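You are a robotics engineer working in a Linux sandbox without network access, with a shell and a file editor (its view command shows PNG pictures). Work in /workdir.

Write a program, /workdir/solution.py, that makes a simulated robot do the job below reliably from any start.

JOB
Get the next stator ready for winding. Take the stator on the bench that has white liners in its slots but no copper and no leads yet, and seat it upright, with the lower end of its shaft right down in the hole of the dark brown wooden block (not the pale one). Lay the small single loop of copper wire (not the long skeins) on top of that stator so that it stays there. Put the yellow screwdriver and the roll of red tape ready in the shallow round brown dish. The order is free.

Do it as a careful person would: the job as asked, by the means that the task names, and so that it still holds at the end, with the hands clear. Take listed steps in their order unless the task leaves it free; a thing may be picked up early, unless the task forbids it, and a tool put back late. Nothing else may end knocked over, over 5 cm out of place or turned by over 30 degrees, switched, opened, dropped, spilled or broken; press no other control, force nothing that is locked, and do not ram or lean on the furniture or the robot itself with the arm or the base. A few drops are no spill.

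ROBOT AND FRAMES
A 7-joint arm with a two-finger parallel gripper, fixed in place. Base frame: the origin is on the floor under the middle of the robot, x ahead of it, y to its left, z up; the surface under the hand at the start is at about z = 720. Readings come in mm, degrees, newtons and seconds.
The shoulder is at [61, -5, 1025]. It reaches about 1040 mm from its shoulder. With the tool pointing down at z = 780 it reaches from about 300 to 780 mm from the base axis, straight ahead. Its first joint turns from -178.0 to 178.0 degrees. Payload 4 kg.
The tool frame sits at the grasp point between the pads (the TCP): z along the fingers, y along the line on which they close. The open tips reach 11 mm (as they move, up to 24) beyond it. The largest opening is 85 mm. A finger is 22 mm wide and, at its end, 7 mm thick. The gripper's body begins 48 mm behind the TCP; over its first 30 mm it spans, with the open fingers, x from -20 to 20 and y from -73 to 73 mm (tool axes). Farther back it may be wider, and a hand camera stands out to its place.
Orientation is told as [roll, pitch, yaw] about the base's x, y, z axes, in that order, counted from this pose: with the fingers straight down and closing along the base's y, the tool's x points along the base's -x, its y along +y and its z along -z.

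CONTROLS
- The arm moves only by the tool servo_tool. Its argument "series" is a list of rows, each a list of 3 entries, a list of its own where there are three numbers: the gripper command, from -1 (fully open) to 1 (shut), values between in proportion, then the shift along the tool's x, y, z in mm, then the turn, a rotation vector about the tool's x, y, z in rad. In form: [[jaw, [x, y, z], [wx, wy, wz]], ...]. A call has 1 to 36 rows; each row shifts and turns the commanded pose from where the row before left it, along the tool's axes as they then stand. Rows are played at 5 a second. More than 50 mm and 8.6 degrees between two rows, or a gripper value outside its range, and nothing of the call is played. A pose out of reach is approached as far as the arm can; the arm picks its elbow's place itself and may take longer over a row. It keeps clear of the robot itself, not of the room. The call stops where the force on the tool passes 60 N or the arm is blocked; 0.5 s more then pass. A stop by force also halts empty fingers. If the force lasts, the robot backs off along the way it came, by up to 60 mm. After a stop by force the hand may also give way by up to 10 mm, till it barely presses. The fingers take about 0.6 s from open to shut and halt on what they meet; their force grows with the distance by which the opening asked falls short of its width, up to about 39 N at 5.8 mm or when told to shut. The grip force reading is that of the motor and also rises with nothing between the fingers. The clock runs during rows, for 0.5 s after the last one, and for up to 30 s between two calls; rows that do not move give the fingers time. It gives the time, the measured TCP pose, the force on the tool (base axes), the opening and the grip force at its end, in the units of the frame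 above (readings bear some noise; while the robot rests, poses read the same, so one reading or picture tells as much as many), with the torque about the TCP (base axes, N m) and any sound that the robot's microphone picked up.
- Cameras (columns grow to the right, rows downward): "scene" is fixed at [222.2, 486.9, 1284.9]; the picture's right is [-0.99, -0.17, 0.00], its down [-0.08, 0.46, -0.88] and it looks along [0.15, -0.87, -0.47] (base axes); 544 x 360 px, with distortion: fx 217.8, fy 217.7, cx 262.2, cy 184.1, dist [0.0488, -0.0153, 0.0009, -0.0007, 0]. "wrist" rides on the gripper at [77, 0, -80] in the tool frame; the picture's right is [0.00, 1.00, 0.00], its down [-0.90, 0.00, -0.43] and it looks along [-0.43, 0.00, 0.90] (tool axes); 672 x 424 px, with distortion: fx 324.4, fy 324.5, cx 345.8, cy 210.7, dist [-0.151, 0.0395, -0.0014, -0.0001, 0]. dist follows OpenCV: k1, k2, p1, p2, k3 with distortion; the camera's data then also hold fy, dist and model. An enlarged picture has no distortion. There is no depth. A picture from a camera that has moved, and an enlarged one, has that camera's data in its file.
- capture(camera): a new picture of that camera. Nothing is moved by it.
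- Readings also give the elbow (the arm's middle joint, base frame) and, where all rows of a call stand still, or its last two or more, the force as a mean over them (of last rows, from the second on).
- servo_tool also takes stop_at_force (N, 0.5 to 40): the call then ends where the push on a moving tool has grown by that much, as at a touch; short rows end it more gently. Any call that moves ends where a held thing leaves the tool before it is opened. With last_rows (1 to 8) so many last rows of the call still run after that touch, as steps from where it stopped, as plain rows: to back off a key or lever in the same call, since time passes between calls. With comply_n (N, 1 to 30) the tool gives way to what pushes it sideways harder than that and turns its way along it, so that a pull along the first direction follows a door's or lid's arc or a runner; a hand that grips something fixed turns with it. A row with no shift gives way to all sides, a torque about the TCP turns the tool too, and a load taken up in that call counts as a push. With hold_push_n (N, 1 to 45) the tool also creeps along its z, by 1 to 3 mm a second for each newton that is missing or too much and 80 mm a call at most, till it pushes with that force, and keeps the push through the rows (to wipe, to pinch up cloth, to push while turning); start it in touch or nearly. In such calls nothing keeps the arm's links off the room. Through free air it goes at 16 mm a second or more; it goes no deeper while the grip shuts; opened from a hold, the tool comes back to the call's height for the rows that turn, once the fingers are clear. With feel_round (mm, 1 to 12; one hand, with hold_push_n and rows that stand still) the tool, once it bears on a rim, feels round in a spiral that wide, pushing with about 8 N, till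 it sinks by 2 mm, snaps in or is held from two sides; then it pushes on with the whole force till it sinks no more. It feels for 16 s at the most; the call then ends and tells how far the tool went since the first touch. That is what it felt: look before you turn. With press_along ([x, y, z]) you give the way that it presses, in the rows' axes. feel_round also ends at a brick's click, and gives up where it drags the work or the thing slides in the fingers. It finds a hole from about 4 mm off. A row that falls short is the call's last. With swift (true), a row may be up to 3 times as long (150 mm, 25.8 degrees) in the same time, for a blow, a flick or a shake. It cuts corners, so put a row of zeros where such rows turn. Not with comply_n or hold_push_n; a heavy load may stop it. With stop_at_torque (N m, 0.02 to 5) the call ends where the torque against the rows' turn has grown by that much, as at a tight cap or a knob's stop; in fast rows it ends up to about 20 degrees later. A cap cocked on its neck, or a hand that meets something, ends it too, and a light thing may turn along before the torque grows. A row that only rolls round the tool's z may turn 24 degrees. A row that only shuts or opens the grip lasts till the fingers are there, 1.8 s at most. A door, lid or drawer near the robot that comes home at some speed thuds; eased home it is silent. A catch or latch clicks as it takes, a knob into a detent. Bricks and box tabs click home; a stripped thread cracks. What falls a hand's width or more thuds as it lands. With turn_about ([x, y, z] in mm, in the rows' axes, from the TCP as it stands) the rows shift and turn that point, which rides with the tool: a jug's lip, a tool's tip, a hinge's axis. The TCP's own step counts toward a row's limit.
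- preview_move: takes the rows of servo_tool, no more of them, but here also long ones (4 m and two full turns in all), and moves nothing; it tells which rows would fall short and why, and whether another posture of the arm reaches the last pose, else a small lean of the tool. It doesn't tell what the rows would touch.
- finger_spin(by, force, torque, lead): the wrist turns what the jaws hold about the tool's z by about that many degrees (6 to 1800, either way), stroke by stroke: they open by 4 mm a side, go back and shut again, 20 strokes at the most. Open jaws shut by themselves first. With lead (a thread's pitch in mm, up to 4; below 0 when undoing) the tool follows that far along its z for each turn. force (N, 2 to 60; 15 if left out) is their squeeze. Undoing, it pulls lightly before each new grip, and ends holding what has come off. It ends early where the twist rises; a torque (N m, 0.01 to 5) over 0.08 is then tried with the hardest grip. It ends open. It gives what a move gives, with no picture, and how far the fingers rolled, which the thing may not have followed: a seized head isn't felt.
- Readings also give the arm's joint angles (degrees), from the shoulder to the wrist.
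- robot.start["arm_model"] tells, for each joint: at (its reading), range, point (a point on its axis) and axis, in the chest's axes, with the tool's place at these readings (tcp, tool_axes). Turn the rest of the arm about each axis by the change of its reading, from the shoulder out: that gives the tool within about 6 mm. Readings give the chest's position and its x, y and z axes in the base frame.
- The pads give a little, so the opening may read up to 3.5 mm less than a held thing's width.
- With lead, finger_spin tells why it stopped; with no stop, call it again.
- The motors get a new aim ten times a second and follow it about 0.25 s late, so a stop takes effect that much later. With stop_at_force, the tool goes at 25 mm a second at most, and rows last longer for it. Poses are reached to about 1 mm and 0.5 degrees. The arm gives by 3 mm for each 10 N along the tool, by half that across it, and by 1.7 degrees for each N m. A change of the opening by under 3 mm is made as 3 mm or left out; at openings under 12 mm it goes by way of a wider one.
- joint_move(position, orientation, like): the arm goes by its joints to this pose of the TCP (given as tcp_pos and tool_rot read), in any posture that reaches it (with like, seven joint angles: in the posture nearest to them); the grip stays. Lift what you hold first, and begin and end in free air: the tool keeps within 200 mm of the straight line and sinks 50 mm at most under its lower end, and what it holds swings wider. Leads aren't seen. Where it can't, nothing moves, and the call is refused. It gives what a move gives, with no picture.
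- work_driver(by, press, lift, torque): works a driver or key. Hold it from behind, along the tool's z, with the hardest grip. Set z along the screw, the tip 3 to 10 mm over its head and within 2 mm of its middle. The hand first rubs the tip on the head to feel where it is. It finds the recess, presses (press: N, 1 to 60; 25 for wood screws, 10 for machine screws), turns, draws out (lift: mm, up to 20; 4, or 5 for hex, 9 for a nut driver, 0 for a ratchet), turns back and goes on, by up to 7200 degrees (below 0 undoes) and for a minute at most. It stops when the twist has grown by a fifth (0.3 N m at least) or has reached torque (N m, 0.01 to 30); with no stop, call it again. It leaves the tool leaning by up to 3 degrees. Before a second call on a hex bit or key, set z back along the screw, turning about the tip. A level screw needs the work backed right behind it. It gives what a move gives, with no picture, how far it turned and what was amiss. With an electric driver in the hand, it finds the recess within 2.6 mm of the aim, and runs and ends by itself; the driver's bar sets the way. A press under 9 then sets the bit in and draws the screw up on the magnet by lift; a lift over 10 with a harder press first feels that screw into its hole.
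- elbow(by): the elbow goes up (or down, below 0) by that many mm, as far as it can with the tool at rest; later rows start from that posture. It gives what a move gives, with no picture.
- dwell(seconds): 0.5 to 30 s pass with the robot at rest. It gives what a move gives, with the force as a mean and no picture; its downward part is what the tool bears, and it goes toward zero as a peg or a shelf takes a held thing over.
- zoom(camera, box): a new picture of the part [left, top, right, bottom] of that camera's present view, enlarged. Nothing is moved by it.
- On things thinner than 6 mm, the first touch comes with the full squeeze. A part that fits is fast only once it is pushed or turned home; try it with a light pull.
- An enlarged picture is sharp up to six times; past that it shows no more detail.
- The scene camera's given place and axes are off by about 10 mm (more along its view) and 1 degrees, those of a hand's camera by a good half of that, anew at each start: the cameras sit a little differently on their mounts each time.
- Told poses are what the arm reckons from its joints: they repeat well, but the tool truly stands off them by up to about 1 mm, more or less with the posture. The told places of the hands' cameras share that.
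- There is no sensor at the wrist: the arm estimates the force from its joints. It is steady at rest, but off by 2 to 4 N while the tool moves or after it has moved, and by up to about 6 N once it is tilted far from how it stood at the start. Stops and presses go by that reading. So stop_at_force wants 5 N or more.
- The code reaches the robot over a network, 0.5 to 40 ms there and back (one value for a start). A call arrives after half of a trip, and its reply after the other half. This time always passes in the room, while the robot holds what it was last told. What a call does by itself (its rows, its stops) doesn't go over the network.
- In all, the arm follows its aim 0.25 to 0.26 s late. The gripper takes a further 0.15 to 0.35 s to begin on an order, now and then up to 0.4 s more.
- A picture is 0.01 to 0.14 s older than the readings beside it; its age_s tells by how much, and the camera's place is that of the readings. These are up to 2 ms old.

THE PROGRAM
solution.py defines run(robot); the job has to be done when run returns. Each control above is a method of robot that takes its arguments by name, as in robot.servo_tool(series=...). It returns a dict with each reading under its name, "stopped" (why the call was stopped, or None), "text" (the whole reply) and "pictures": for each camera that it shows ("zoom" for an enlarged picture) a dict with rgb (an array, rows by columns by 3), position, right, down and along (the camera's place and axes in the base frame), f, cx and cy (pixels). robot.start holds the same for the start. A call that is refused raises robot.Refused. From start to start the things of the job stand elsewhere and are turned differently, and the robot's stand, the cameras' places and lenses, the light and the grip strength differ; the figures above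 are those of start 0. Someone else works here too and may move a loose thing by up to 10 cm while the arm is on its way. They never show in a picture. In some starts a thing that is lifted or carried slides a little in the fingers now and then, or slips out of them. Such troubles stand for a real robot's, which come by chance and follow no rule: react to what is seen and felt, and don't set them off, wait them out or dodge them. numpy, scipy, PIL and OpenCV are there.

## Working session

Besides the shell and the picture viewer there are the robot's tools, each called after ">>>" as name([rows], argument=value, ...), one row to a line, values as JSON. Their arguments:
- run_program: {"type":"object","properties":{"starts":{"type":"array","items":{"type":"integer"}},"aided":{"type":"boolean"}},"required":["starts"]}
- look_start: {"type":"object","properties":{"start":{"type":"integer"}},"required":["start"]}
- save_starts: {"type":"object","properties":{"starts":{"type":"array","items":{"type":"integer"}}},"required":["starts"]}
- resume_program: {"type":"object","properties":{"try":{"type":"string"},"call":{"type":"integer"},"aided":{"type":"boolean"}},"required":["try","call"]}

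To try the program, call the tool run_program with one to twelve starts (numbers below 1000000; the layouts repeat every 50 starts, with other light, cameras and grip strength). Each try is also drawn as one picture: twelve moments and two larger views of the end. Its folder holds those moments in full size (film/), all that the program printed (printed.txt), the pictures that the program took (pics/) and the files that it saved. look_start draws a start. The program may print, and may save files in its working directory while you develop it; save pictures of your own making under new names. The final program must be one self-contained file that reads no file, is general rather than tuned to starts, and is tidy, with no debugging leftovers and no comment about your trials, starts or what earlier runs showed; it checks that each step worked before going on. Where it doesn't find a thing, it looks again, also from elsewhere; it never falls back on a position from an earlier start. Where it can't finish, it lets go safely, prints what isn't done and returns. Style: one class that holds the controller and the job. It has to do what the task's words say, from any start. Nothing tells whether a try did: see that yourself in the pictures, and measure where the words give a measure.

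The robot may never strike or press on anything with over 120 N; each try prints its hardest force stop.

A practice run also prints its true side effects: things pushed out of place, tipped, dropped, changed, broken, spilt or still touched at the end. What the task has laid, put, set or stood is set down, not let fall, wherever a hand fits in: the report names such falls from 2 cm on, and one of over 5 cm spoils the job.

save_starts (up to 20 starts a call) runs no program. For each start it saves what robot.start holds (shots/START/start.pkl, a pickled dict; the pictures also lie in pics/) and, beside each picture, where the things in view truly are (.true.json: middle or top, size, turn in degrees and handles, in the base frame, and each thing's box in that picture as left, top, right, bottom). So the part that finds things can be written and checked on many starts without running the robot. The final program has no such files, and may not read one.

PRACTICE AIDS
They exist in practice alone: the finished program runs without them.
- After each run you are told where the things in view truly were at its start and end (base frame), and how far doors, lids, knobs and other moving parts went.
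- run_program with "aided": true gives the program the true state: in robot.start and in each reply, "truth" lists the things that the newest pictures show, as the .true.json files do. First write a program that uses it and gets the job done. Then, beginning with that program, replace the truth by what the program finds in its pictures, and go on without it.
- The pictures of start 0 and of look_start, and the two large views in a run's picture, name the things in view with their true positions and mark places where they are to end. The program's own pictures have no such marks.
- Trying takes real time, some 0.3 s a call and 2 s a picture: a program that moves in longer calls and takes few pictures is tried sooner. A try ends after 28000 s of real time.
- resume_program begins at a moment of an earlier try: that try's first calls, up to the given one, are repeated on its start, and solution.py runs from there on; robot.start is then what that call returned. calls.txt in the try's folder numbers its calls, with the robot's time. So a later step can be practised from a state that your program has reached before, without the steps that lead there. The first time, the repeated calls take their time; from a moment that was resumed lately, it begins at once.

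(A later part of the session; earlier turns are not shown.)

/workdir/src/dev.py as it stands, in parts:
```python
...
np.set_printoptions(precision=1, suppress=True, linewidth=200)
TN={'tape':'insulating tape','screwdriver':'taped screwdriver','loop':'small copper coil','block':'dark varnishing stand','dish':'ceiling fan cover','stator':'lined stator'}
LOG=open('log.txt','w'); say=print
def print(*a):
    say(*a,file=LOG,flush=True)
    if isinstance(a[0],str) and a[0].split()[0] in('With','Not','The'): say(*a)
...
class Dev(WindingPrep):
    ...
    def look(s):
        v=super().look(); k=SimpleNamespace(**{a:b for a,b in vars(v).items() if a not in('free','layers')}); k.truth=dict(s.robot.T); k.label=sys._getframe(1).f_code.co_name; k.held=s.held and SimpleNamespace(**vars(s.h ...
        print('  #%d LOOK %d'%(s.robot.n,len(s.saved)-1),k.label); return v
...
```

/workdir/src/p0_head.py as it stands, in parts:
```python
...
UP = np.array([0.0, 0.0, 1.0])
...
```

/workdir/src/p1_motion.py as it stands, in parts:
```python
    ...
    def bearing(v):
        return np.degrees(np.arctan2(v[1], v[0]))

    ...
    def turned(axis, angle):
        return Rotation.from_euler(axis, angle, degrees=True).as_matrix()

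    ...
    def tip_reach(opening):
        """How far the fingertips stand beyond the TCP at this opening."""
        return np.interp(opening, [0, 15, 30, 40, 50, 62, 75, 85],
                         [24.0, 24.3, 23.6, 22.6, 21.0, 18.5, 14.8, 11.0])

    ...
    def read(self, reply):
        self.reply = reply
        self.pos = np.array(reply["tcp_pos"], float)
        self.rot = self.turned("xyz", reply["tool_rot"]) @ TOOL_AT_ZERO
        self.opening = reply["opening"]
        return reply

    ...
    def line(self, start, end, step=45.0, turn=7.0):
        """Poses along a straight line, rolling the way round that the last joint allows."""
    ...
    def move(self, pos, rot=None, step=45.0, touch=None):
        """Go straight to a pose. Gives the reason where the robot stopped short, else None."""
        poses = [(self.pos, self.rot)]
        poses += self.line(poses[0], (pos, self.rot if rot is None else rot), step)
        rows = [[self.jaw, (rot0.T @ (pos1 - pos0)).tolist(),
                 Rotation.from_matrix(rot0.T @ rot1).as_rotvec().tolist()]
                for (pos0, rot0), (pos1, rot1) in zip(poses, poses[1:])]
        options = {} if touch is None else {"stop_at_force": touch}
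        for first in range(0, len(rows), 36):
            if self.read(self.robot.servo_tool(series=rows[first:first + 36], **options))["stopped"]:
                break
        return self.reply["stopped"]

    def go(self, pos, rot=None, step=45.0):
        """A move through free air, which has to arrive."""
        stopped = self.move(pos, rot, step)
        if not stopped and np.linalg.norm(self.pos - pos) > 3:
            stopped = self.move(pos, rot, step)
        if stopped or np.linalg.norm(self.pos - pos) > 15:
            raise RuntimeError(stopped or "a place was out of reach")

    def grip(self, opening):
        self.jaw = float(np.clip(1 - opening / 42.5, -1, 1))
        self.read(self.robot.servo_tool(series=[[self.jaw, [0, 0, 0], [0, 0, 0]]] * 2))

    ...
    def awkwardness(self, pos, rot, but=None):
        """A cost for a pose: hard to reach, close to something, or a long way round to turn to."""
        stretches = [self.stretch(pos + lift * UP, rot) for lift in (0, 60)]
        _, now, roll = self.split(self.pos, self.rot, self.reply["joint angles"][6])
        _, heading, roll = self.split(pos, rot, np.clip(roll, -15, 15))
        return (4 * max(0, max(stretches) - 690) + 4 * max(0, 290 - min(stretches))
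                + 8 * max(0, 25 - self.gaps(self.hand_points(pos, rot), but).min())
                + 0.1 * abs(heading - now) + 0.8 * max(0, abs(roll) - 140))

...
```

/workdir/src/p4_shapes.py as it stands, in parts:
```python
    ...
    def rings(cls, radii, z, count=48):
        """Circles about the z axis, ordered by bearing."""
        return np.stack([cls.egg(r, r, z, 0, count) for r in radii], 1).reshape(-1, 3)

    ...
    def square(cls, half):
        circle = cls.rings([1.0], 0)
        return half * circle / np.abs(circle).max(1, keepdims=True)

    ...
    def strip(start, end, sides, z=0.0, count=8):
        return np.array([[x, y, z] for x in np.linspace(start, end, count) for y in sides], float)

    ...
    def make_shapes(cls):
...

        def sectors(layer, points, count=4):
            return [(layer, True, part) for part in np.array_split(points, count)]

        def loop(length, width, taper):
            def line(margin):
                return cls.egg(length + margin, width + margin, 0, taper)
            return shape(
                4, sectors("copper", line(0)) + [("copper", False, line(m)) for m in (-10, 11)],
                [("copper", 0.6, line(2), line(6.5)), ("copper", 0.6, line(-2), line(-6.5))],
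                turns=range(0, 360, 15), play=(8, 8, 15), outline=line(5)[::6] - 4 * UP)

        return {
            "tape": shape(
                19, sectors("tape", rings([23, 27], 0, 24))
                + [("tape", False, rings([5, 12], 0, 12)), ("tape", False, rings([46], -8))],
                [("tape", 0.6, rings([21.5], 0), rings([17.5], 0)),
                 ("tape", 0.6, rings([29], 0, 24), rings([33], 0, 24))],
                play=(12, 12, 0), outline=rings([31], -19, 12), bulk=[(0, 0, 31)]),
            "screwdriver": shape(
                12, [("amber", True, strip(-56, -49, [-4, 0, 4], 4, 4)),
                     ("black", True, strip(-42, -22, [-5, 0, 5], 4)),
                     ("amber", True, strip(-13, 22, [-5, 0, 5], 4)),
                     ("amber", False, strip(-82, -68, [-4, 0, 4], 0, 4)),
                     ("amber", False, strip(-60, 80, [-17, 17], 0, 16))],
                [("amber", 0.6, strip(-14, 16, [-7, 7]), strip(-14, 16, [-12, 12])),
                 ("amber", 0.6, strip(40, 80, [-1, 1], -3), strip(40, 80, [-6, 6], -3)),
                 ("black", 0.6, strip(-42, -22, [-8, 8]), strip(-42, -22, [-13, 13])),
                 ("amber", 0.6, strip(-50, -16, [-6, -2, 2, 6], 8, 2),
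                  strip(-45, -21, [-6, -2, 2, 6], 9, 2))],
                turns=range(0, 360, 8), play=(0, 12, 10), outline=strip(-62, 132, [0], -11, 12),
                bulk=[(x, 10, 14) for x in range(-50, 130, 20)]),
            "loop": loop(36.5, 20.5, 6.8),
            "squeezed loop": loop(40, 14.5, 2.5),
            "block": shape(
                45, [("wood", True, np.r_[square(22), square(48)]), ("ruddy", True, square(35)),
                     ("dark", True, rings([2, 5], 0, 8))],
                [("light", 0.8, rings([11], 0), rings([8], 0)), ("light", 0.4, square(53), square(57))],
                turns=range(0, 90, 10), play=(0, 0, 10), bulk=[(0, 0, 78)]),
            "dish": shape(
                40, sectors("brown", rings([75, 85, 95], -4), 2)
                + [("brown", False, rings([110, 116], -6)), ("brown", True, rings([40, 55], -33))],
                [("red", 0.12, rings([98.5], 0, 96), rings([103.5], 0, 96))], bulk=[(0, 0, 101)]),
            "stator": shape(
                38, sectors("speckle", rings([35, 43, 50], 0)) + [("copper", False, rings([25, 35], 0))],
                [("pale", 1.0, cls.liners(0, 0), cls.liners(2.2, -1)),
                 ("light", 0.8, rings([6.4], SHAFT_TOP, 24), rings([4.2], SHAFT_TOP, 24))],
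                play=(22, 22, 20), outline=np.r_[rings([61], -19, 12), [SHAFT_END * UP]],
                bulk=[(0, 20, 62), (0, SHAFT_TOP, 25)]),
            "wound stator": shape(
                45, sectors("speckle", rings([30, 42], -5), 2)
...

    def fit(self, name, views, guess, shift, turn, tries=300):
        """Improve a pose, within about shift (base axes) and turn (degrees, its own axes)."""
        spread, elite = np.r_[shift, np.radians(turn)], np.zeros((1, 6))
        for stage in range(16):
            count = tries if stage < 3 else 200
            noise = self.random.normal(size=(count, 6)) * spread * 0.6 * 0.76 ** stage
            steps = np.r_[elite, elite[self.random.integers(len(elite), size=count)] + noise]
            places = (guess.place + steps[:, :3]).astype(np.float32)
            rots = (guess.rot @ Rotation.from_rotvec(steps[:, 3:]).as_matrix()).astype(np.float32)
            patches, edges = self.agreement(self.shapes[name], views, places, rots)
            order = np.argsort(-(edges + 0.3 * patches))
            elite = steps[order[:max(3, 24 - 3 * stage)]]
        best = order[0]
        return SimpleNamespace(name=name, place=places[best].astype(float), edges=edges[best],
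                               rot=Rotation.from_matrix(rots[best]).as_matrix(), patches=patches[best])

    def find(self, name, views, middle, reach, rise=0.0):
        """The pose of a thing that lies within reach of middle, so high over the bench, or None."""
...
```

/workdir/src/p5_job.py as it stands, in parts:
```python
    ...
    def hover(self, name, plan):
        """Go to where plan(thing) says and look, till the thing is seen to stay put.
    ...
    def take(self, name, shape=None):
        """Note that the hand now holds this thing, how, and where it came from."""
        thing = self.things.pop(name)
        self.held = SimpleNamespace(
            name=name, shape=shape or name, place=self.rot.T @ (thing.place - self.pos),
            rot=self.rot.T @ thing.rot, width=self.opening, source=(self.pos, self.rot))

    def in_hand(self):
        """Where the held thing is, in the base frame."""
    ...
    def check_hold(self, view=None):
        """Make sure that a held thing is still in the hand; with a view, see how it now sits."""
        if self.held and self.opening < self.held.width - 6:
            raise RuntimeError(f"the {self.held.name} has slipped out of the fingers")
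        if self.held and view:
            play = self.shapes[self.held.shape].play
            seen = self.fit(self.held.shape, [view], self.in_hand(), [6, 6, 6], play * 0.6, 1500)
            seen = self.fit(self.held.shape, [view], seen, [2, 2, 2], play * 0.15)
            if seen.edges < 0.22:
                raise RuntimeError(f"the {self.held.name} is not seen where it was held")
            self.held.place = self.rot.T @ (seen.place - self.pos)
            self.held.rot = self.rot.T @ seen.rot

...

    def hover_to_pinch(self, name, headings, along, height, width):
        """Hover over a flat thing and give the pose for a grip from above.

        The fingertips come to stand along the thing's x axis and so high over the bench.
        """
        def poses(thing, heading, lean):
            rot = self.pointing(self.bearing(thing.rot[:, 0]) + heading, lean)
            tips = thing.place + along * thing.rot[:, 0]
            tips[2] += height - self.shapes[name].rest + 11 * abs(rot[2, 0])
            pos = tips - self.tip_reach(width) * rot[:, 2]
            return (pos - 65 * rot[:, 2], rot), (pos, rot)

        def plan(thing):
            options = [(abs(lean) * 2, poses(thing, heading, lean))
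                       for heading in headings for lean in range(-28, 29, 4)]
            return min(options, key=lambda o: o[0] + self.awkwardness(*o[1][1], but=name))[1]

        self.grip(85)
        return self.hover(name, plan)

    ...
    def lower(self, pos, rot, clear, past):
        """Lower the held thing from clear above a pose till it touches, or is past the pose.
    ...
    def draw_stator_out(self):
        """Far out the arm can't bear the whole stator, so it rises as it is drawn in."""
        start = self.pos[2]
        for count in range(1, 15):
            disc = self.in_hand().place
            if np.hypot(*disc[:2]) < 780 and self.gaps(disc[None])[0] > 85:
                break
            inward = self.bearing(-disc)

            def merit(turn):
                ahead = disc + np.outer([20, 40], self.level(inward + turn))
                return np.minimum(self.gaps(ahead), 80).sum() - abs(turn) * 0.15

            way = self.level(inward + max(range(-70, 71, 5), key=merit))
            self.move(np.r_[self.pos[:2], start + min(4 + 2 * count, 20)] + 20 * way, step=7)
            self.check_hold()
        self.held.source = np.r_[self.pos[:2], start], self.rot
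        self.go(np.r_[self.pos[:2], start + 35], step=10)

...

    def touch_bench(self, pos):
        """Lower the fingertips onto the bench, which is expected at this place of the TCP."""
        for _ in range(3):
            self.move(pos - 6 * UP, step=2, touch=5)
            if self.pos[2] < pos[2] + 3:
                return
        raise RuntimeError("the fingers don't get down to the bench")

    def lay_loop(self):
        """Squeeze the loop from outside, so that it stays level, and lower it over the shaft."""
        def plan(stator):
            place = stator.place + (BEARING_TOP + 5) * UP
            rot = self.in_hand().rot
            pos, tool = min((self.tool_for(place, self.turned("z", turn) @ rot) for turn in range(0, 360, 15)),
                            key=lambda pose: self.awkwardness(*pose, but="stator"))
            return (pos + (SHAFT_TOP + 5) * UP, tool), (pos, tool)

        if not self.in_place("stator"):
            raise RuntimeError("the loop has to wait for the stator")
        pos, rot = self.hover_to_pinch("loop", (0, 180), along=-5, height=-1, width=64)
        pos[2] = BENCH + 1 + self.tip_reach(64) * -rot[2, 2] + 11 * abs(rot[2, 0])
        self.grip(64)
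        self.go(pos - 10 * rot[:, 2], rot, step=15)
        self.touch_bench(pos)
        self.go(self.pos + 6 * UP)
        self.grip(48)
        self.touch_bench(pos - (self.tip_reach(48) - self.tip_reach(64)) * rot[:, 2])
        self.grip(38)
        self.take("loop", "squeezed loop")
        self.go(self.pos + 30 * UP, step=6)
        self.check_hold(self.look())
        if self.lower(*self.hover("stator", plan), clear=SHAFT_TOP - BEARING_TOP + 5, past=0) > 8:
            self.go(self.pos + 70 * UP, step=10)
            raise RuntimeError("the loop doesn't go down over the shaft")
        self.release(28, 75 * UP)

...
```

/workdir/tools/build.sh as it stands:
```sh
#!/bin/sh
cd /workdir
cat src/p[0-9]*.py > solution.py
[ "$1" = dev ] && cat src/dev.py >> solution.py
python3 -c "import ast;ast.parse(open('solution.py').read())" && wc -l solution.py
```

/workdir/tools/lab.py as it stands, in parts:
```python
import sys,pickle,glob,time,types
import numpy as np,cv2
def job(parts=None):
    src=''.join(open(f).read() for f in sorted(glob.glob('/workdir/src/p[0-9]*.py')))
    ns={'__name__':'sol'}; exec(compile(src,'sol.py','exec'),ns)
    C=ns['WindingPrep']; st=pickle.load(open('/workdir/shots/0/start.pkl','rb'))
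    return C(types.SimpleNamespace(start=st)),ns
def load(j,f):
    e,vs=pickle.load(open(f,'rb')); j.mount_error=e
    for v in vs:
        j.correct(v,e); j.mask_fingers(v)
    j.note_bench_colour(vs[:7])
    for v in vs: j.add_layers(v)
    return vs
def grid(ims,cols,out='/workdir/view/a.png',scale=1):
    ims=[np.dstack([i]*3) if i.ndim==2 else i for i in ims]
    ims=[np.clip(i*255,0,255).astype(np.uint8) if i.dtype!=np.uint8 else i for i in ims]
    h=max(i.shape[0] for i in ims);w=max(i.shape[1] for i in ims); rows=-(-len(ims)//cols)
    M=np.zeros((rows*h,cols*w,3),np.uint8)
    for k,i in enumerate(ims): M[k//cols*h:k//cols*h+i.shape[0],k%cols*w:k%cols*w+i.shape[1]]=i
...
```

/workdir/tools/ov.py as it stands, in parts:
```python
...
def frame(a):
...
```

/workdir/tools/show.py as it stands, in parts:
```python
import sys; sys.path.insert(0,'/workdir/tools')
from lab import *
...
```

```bash
cd /workdir; python3 - <<'E'
def sub(f,*pairs):
    s=open('/workdir/src/'+f).read()
    for a,b in zip(pairs[::2],pairs[1::2]):
        assert a in s,(f,a)
        s=s.replace(a,b)
    open('/workdir/src/'+f,'w').write(s)
open('/workdir/tools/sub.py','w').write('''def sub(f,*pairs):
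    s=open('/workdir/src/'+f).read()
    for a,b in zip(pairs[::2],pairs[1::2]):
        assert a in s,(f,a)
        s=s.replace(a,b)
    open('/workdir/src/'+f,'w').write(s)
def cut(f,a,b,new):
    s=open('/workdir/src/'+f).read()
    i=s.index(a); k=s.index(b,i) if b else len(s)
    open('/workdir/src/'+f,'w').write(s[:i]+new+s[k:])
''')
import sys; sys.path.insert(0,'/workdir/tools')
from sub import *
sub('p1_motion.py','''        options = {} if touch is None else {"stop_at_force": touch}
''','''        rows.append([self.jaw, [0, 0, 0], [0, 0, 0]])
        options = {} if touch is None else {"stop_at_force": touch}
''','max(0, 25 - self.gaps','max(0, 20 - self.gaps')
sub('p4_shapes.py','''        def sectors(layer''','''        def edge(layer, clear, high, low):
            """A wide pair of point sets to catch an edge, and a narrow one to pin it down."""
            inward = 0.3 * (low - high)
            return layer, clear, np.r_[high, high + inward], np.r_[low, low - inward]

        def sectors(layer''',
'''[("copper", 0.6, line(2), line(6.5)), ("copper", 0.6, line(-2), line(-6.5))]''','''[("copper", 0.6, line(2), line(6.5)), ("copper", 0.6, line(-2), line(-6.5))]''',
'''[("tape", 0.6, rings([21.5], 0), rings([17.5], 0)),
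                 ("tape", 0.6, rings([29], 0, 24), rings([33], 0, 24))]''','''[edge("tape", 0.6, rings([21.5], 0, 32), rings([17.5], 0, 32)),
                 edge("tape", 0.6, rings([29], 0, 16), rings([33], 0, 16))]''',
'''[("amber", 0.6, strip(-14, 16, [-7, 7]), strip(-14, 16, [-12, 12])),
                 ("amber", 0.6, strip(40, 80, [-1, 1], -3), strip(40, 80, [-6, 6], -3)),
                 ("black", 0.6, strip(-42, -22, [-8, 8]), strip(-42, -22, [-13, 13])),
                 ("amber", 0.6, strip(-50, -16, [-6, -2, 2, 6], 8, 2),
                  strip(-45, -21, [-6, -2, 2, 6], 9, 2))]''','''[edge("amber", 0.6, strip(-14, 16, [-7, 7]), strip(-14, 16, [-12, 12])),
                 edge("amber", 0.6, strip(40, 80, [-2, 2]), strip(40, 80, [-7, 7])),
                 edge("black", 0.6, strip(-42, -22, [-8, 8]), strip(-42, -22, [-13, 13])),
                 edge("amber", 0.6, strip(-50, -16, [-6, -2, 2, 6], 9, 2),
                      strip(-45, -21, [-6, -2, 2, 6], 9, 2))]''',
'''[("light", 0.8, rings([11], 0), rings([8], 0)), ("light", 0.4, square(53), square(57))]''','''[edge("light", 0.8, rings([11.5], 0), rings([7.5], 0)),
                 edge("light", 0.4, square(53), square(57))]''',
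'''[("red", 0.12, rings([98.5], 0, 96), rings([103.5], 0, 96))]''','''[edge("red", 0.12, rings([98], 0, 72), rings([104], 0, 72))]''',
'''    def fit(self, name, views, guess, shift, turn, tries=300):
        """Improve a pose, within about shift (base axes) and turn (degrees, its own axes)."""''','''    def fit(self, name, views, guess, shift, turn, tries=300, frame=np.eye(3)):
        """Improve a pose, within about shift (frame's axes) and turn (degrees, its own axes)."""''',
'''(guess.place + steps[:, :3])''','''(guess.place + steps[:, :3] @ frame.T)''')
sub('p5_job.py','''[6, 6, 6], play * 0.6, 1500)''','''[6, 1, 6], play * 0.6, 1500, self.rot)''','''[2, 2, 2], play * 0.15)''','''[2, 0.5, 2], play * 0.15, 300, self.rot)''',
'''            rot=self.rot.T @ thing.rot, width=self.opening, source=(self.pos, self.rot))
''','''            rot=self.rot.T @ thing.rot, width=self.opening, source=(self.pos, self.rot))
        self.held.place[1] = 0
''',
'''    def hover_to_pinch(self, name, headings, along, height, width):''','''    def hover_to_pinch(self, name, headings, along, height, width, upright=2):''',
'''        The fingertips come to stand along the thing's x axis and so high over the bench.
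''','''        The fingertips come to stand along the thing's x axis and so high over the bench.
        upright is the cost of each degree that the tool leans.
''','abs(lean) * 2,','abs(lean) * upright,',
'''            self.move(np.r_[self.pos[:2], start + min(4 + 2 * count, 20)] + 20 * way, step=7)''','''            self.move(self.pos + 20 * way + (5 if count == 1 else 2) * UP, step=7)''')
cut('p5_job.py','    def touch_bench','    def lay_loop','''    def squeeze_loop(self):
        """Close on the thin loop in short stages, with the fingertips sliding on the bench."""
        pos, rot = self.hover_to_pinch("loop", (0, 180), along=-4, height=1, width=70, upright=8)
        self.grip(70)
        self.go(pos - 10 * rot[:, 2], rot, step=15)
        for _ in range(3):
            self.move(pos - 6 * UP, step=2, touch=5)
            if self.pos[2] < pos[2] + 2:
                break
        rows, last = [], self.opening
        for opening in (63, 56, 49, 42, 35):
            self.jaw = 1 - opening / 42.5
            rise = self.tip_reach(opening) - self.tip_reach(last)
            rows += [[self.jaw, [0, 0, 0], [0, 0, 0]], [self.jaw, [0, 0, -0.7 * rise], [0, 0, 0]]]
            last = opening
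        self.read(self.robot.servo_tool(series=rows))
        self.take("loop", "squeezed loop")
        self.go(self.pos + 20 * UP, step=5)
        self.go(self.pos + 50 * UP, step=15)
        self.check_hold(self.look())

''')
cut('p5_job.py','        pos, rot = self.hover_to_pinch("loop", (0, 180), along=-5','        if self.lower(*self.hover("stator", plan)','        self.squeeze_loop()\n')
E
cat > /tmp/t5.py <<'E'
import sys; sys.path.insert(0,'tools')
from lab import *
np.set_printoptions(precision=1,suppress=True,linewidth=170)
j,ns=job()
for run,ids in [('010_start%d'%s,(10,)) for s in (1,3,5,6,9,13)]+[('012_start1',(10,))]:
    vs=load(j,'runs/%s/views.pkl'%run); c=np.array(vs[10].truth['taped screwdriver']['centre'])
    for V in ([vs[10]],vs[:7]):
        f=j.find('screwdriver',V,c,100); print(run,(f.place-c)@j.turned('z',21),'%.1f %.2f'%(j.bearing(f.rot[:,0]),f.edges),end=' | ')
    f=j.fit('screwdriver',vs[:7]+[vs[10]],f,[3,3,3],[0,3,3]); print((f.place-c)@j.turned('z',21),f.rot[2,0]*57,f.edges)
E
python3 /tmp/t5.py; tools/build.sh dev
```

```text
010_start1 [-34.1   0.4   3. ] 21.4 0.61 | 010_start1 [-35.4   0.8   3. ] 22.9 0.37 | [-34.7   0.4   0.4] -1.2436928215408176 0.50677305
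010_start3 [-33.7   0.5   3. ] 21.8 0.61 | 987 solution.pyTraceback (most recent call last):
  File "/tmp/t5.py", line 8, in <module>
    f=j.find('screwdriver',V,c,100); print(run,(f.place-c)@j.turned('z',21),'%.1f %.2f'%(j.bearing(f.rot[:,0]),f.edges),end=' | ')
                                                ^^^^^^^
AttributeError: 'NoneType' object has no attribute 'place'
```

```bash
cd /workdir; ls; wc -l src/*; cat tools/build.sh; cat src/p0_head.py src/p1*.py
```

```text
pics
runs
shots
solution.py
src
start0
tools
view
   33 src/collect.py
   54 src/dev.py
   49 src/p0_head.py
  147 src/p1_motion.py
  107 src/p2_camera.py
   54 src/p3_layers.py
  192 src/p4_shapes.py
  384 src/p5_job.py
 1020 total
#!/bin/sh
cd /workdir
cat src/p[0-9]*.py > solution.py
[ "$1" = dev ] && cat src/dev.py >> solution.py
python3 -c "import ast;ast.parse(open('solution.py').read())" && wc -l solution.py
"""Get a lined stator ready for winding.

The tape and the screwdriver go into the dish, the stator is seated in the dark block,
and the copper loop is laid on it, round its shaft. Everything is found with the hand's
camera. Lengths are in mm and, unless said otherwise, in the base frame.
"""
from types import SimpleNamespace

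import cv2
import numpy as np
from scipy.optimize import least_squares
from scipy.spatial.transform import Rotation

UP = np.array([0.0, 0.0, 1.0])
TOOL_AT_ZERO = np.diag([-1.0, 1.0, -1.0])
BENCH = 720.0
BENCH_MIDDLE, BENCH_REACH = np.array([620.0, -190.0, BENCH]), 500.0
CLUTTER = 48.0                      # the height of the low things on the bench
SHAFT_END, BEARING_TOP, SHAFT_TOP = -38.3, 18.7, 75.7   # along the stator, from its liners
HOLE_DEPTH = 20.0

# Where each thing belongs, and how much higher it lies there than on the bench.
HOMES = {"tape": ("dish", 6), "screwdriver": ("dish", 18), "stator": ("block", 25),
         "loop": ("stator", 66)}

# The bench is looked over from these places: x, y, distance, heading, slant (degrees).
SURVEY = [(430, -430, 420, -45, 10), (420, -40, 420, 0, 10), (700, -120, 400, -70, -5),
          (800, 30, 360, 0, -15), (680, 40, 340, 70, 20)]


class WindingPrep:
    """The arm's controller, its sight and the job."""

    def __init__(self, robot):
        self.robot = robot
        self.jaw = -1.0
        self.read(robot.start)
        lens, arm = robot.start["pictures"]["wrist"], robot.start["arm_model"]
        self.lens_place = self.rot.T @ (np.array(lens["position"]) - self.pos)
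        self.lens_along = self.rot.T @ np.array(lens["along"])
        self.shoulder = np.array(arm["point"][1]) + robot.start["chest position"]
        self.hand_length = np.linalg.norm(np.subtract(arm["tcp"], arm["point"][5]))
        self.mount_error = np.zeros(6)
        self.bench_colour = None
        self.shapes = self.make_shapes()
        self.random = np.random.default_rng(0)
        self.things = {}
        self.held = None
        self.view = None

    # ------------------------------------------------------------------ geometry

    @staticmethod
    def unit(v):
        v = np.asarray(v, float)
        return v / np.linalg.norm(v, axis=-1, keepdims=True)

    @staticmethod
    def level(angle):
        """The level unit vector with this bearing (degrees)."""
        return np.array([np.cos(np.radians(angle)), np.sin(np.radians(angle)), 0.0])

    @staticmethod
    def bearing(v):
        return np.degrees(np.arctan2(v[1], v[0]))

    @staticmethod
    def apart(a, b):
        """The distance of two points in plan."""
        return np.hypot(a[..., 0] - b[..., 0], a[..., 1] - b[..., 1])

    @staticmethod
    def turned(axis, angle):
        return Rotation.from_euler(axis, angle, degrees=True).as_matrix()

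    @classmethod
    def swing(cls, a, b):
        """The shortest rotation that takes unit vector a to unit vector b."""
        normal = np.cross(a, b)
        size = np.linalg.norm(normal)
        return Rotation.from_rotvec(normal * np.arctan2(size, a @ b) / max(size, 1e-9))

    @classmethod
    def pointing(cls, heading, lean=0.0):
        """The tool's axes with the camera's side at this heading and the fingers leaning to it."""
        return cls.turned("z", heading + 180) @ TOOL_AT_ZERO @ cls.turned("y", lean)

    @staticmethod
    def tip_reach(opening):
        """How far the fingertips stand beyond the TCP at this opening."""
        return np.interp(opening, [0, 15, 30, 40, 50, 62, 75, 85],
                         [24.0, 24.3, 23.6, 22.6, 21.0, 18.5, 14.8, 11.0])

    def viewpoint(self, target, distance, heading, slant):
        """The pose whose camera looks at target, slanting from upright towards the fingers."""
        rot = self.pointing(heading, np.degrees(np.arcsin(-self.lens_along[0])) - slant)
        return target - rot @ (self.lens_place + distance * self.lens_along), rot

    # ------------------------------------------------------------------ motion

    def read(self, reply):
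        self.reply = reply
        self.pos = np.array(reply["tcp_pos"], float)
        self.rot = self.turned("xyz", reply["tool_rot"]) @ TOOL_AT_ZERO
        self.opening = reply["opening"]
        return reply

    def split(self, pos, rot, near):
        """The tool's lean from upright (rad), its heading and the last joint's roll (degrees)."""
        lean = self.swing(-UP, rot[:, 2])
        roll = self.bearing(lean.inv().apply(rot[:, 0])) - self.bearing(pos)
        roll = near + (roll - near + 180) % 360 - 180
        return lean.as_rotvec(), roll + self.bearing(pos), roll

    def line(self, start, end, step=45.0, turn=7.0):
        """Poses along a straight line, rolling the way round that the last joint allows."""
        lean0, heading0, roll = self.split(*start, self.reply["joint angles"][6])
        lean1, heading1, _ = self.split(*end, np.clip(roll, -15, 15))
        angle = np.hypot(np.degrees(np.linalg.norm(lean1 - lean0)), heading1 - heading0)
        count = int(np.ceil(max(np.linalg.norm(end[0] - start[0]) / step, angle / turn, 1)))
        return [(start[0] + share * (end[0] - start[0]),
                 Rotation.from_rotvec(lean0 + share * (lean1 - lean0)).as_matrix()
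                 @ self.pointing(heading0 + share * (heading1 - heading0)))
                for share in np.arange(1, count + 1) / count]

    def move(self, pos, rot=None, step=45.0, touch=None):
        """Go straight to a pose. Gives the reason where the robot stopped short, else None."""
        poses = [(self.pos, self.rot)]
        poses += self.line(poses[0], (pos, self.rot if rot is None else rot), step)
        rows = [[self.jaw, (rot0.T @ (pos1 - pos0)).tolist(),
                 Rotation.from_matrix(rot0.T @ rot1).as_rotvec().tolist()]
                for (pos0, rot0), (pos1, rot1) in zip(poses, poses[1:])]
        rows.append([self.jaw, [0, 0, 0], [0, 0, 0]])
        options = {} if touch is None else {"stop_at_force": touch}
        for first in range(0, len(rows), 36):
            if self.read(self.robot.servo_tool(series=rows[first:first + 36], **options))["stopped"]:
                break
        return self.reply["stopped"]

    def go(self, pos, rot=None, step=45.0):
        """A move through free air, which has to arrive."""
        stopped = self.move(pos, rot, step)
        if not stopped and np.linalg.norm(self.pos - pos) > 3:
            stopped = self.move(pos, rot, step)
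        if stopped or np.linalg.norm(self.pos - pos) > 15:
            raise RuntimeError(stopped or "a place was out of reach")

    def grip(self, opening):
        self.jaw = float(np.clip(1 - opening / 42.5, -1, 1))
        self.read(self.robot.servo_tool(series=[[self.jaw, [0, 0, 0], [0, 0, 0]]] * 2))

    # ------------------------------------------------------------------ reach and room

    def stretch(self, pos, rot):
        """The distance from the shoulder to the wrist."""
        return np.linalg.norm(pos - self.hand_length * rot[:, 2] - self.shoulder)

    def gaps(self, points, but=None):
        """How far each point is from the nearest known thing, taken as upright cylinders."""
        gaps = np.full(len(points), 100.0)
        for name, thing in self.things.items():
            for x, z, radius in self.shapes[name].bulk if name != but else ():
                top = thing.place + thing.rot @ [x, 0, z]
                gaps = np.minimum(gaps, np.maximum(self.apart(points, top) - radius, points[:, 2] - top[2]))
        return gaps

    def hand_points(self, pos, rot):
        """Outer points of the fingers, the gripper's body, the camera and what is held."""
        half = self.opening / 2
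        points = np.array([[x, side * y, z] for side in (-1, 1) for x, y, z in (
            (0, half + 8, self.tip_reach(self.opening)), (0, half + 32, -45), (38, 35, -85),
            (-38, 35, -85), (-45, 30, -150), (100, 45, -75), (60, 45, -60))])
        if self.held:
            outline = self.shapes[self.held.shape].outline
            points = np.r_[points, self.held.place + outline @ self.held.rot.T]
        return pos + points @ rot.T

    def awkwardness(self, pos, rot, but=None):
        """A cost for a pose: hard to reach, close to something, or a long way round to turn to."""
        stretches = [self.stretch(pos + lift * UP, rot) for lift in (0, 60)]
        _, now, roll = self.split(self.pos, self.rot, self.reply["joint angles"][6])
        _, heading, roll = self.split(pos, rot, np.clip(roll, -15, 15))
        return (4 * max(0, max(stretches) - 690) + 4 * max(0, 290 - min(stretches))
                + 8 * max(0, 20 - self.gaps(self.hand_points(pos, rot), but).min())
                + 0.1 * abs(heading - now) + 0.8 * max(0, abs(roll) - 140))

    def travel(self, pos, rot, step=45.0):
        """Go to a pose as low as is safe: up, across over whatever is in the way, and down."""
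        for height in min(self.pos[2], pos[2]) + np.arange(0, 200, 12):
            ends = [(p + max(0, height - p[2]) * UP, r) for p, r in ((self.pos, self.rot), (pos, rot))]
            points = np.concatenate([self.hand_points(*pose) for pose in self.line(*ends, 25, 12)])
            if points[:, 2].min() > BENCH + CLUTTER + 8 and self.gaps(points).min() > 12:
                break
        for pose in ends + [(pos, rot)]:
            if np.linalg.norm(pose[0] - self.pos) > 1.5 or np.abs(pose[1] - self.rot).max() > 0.01:
                self.go(*pose, step)
```

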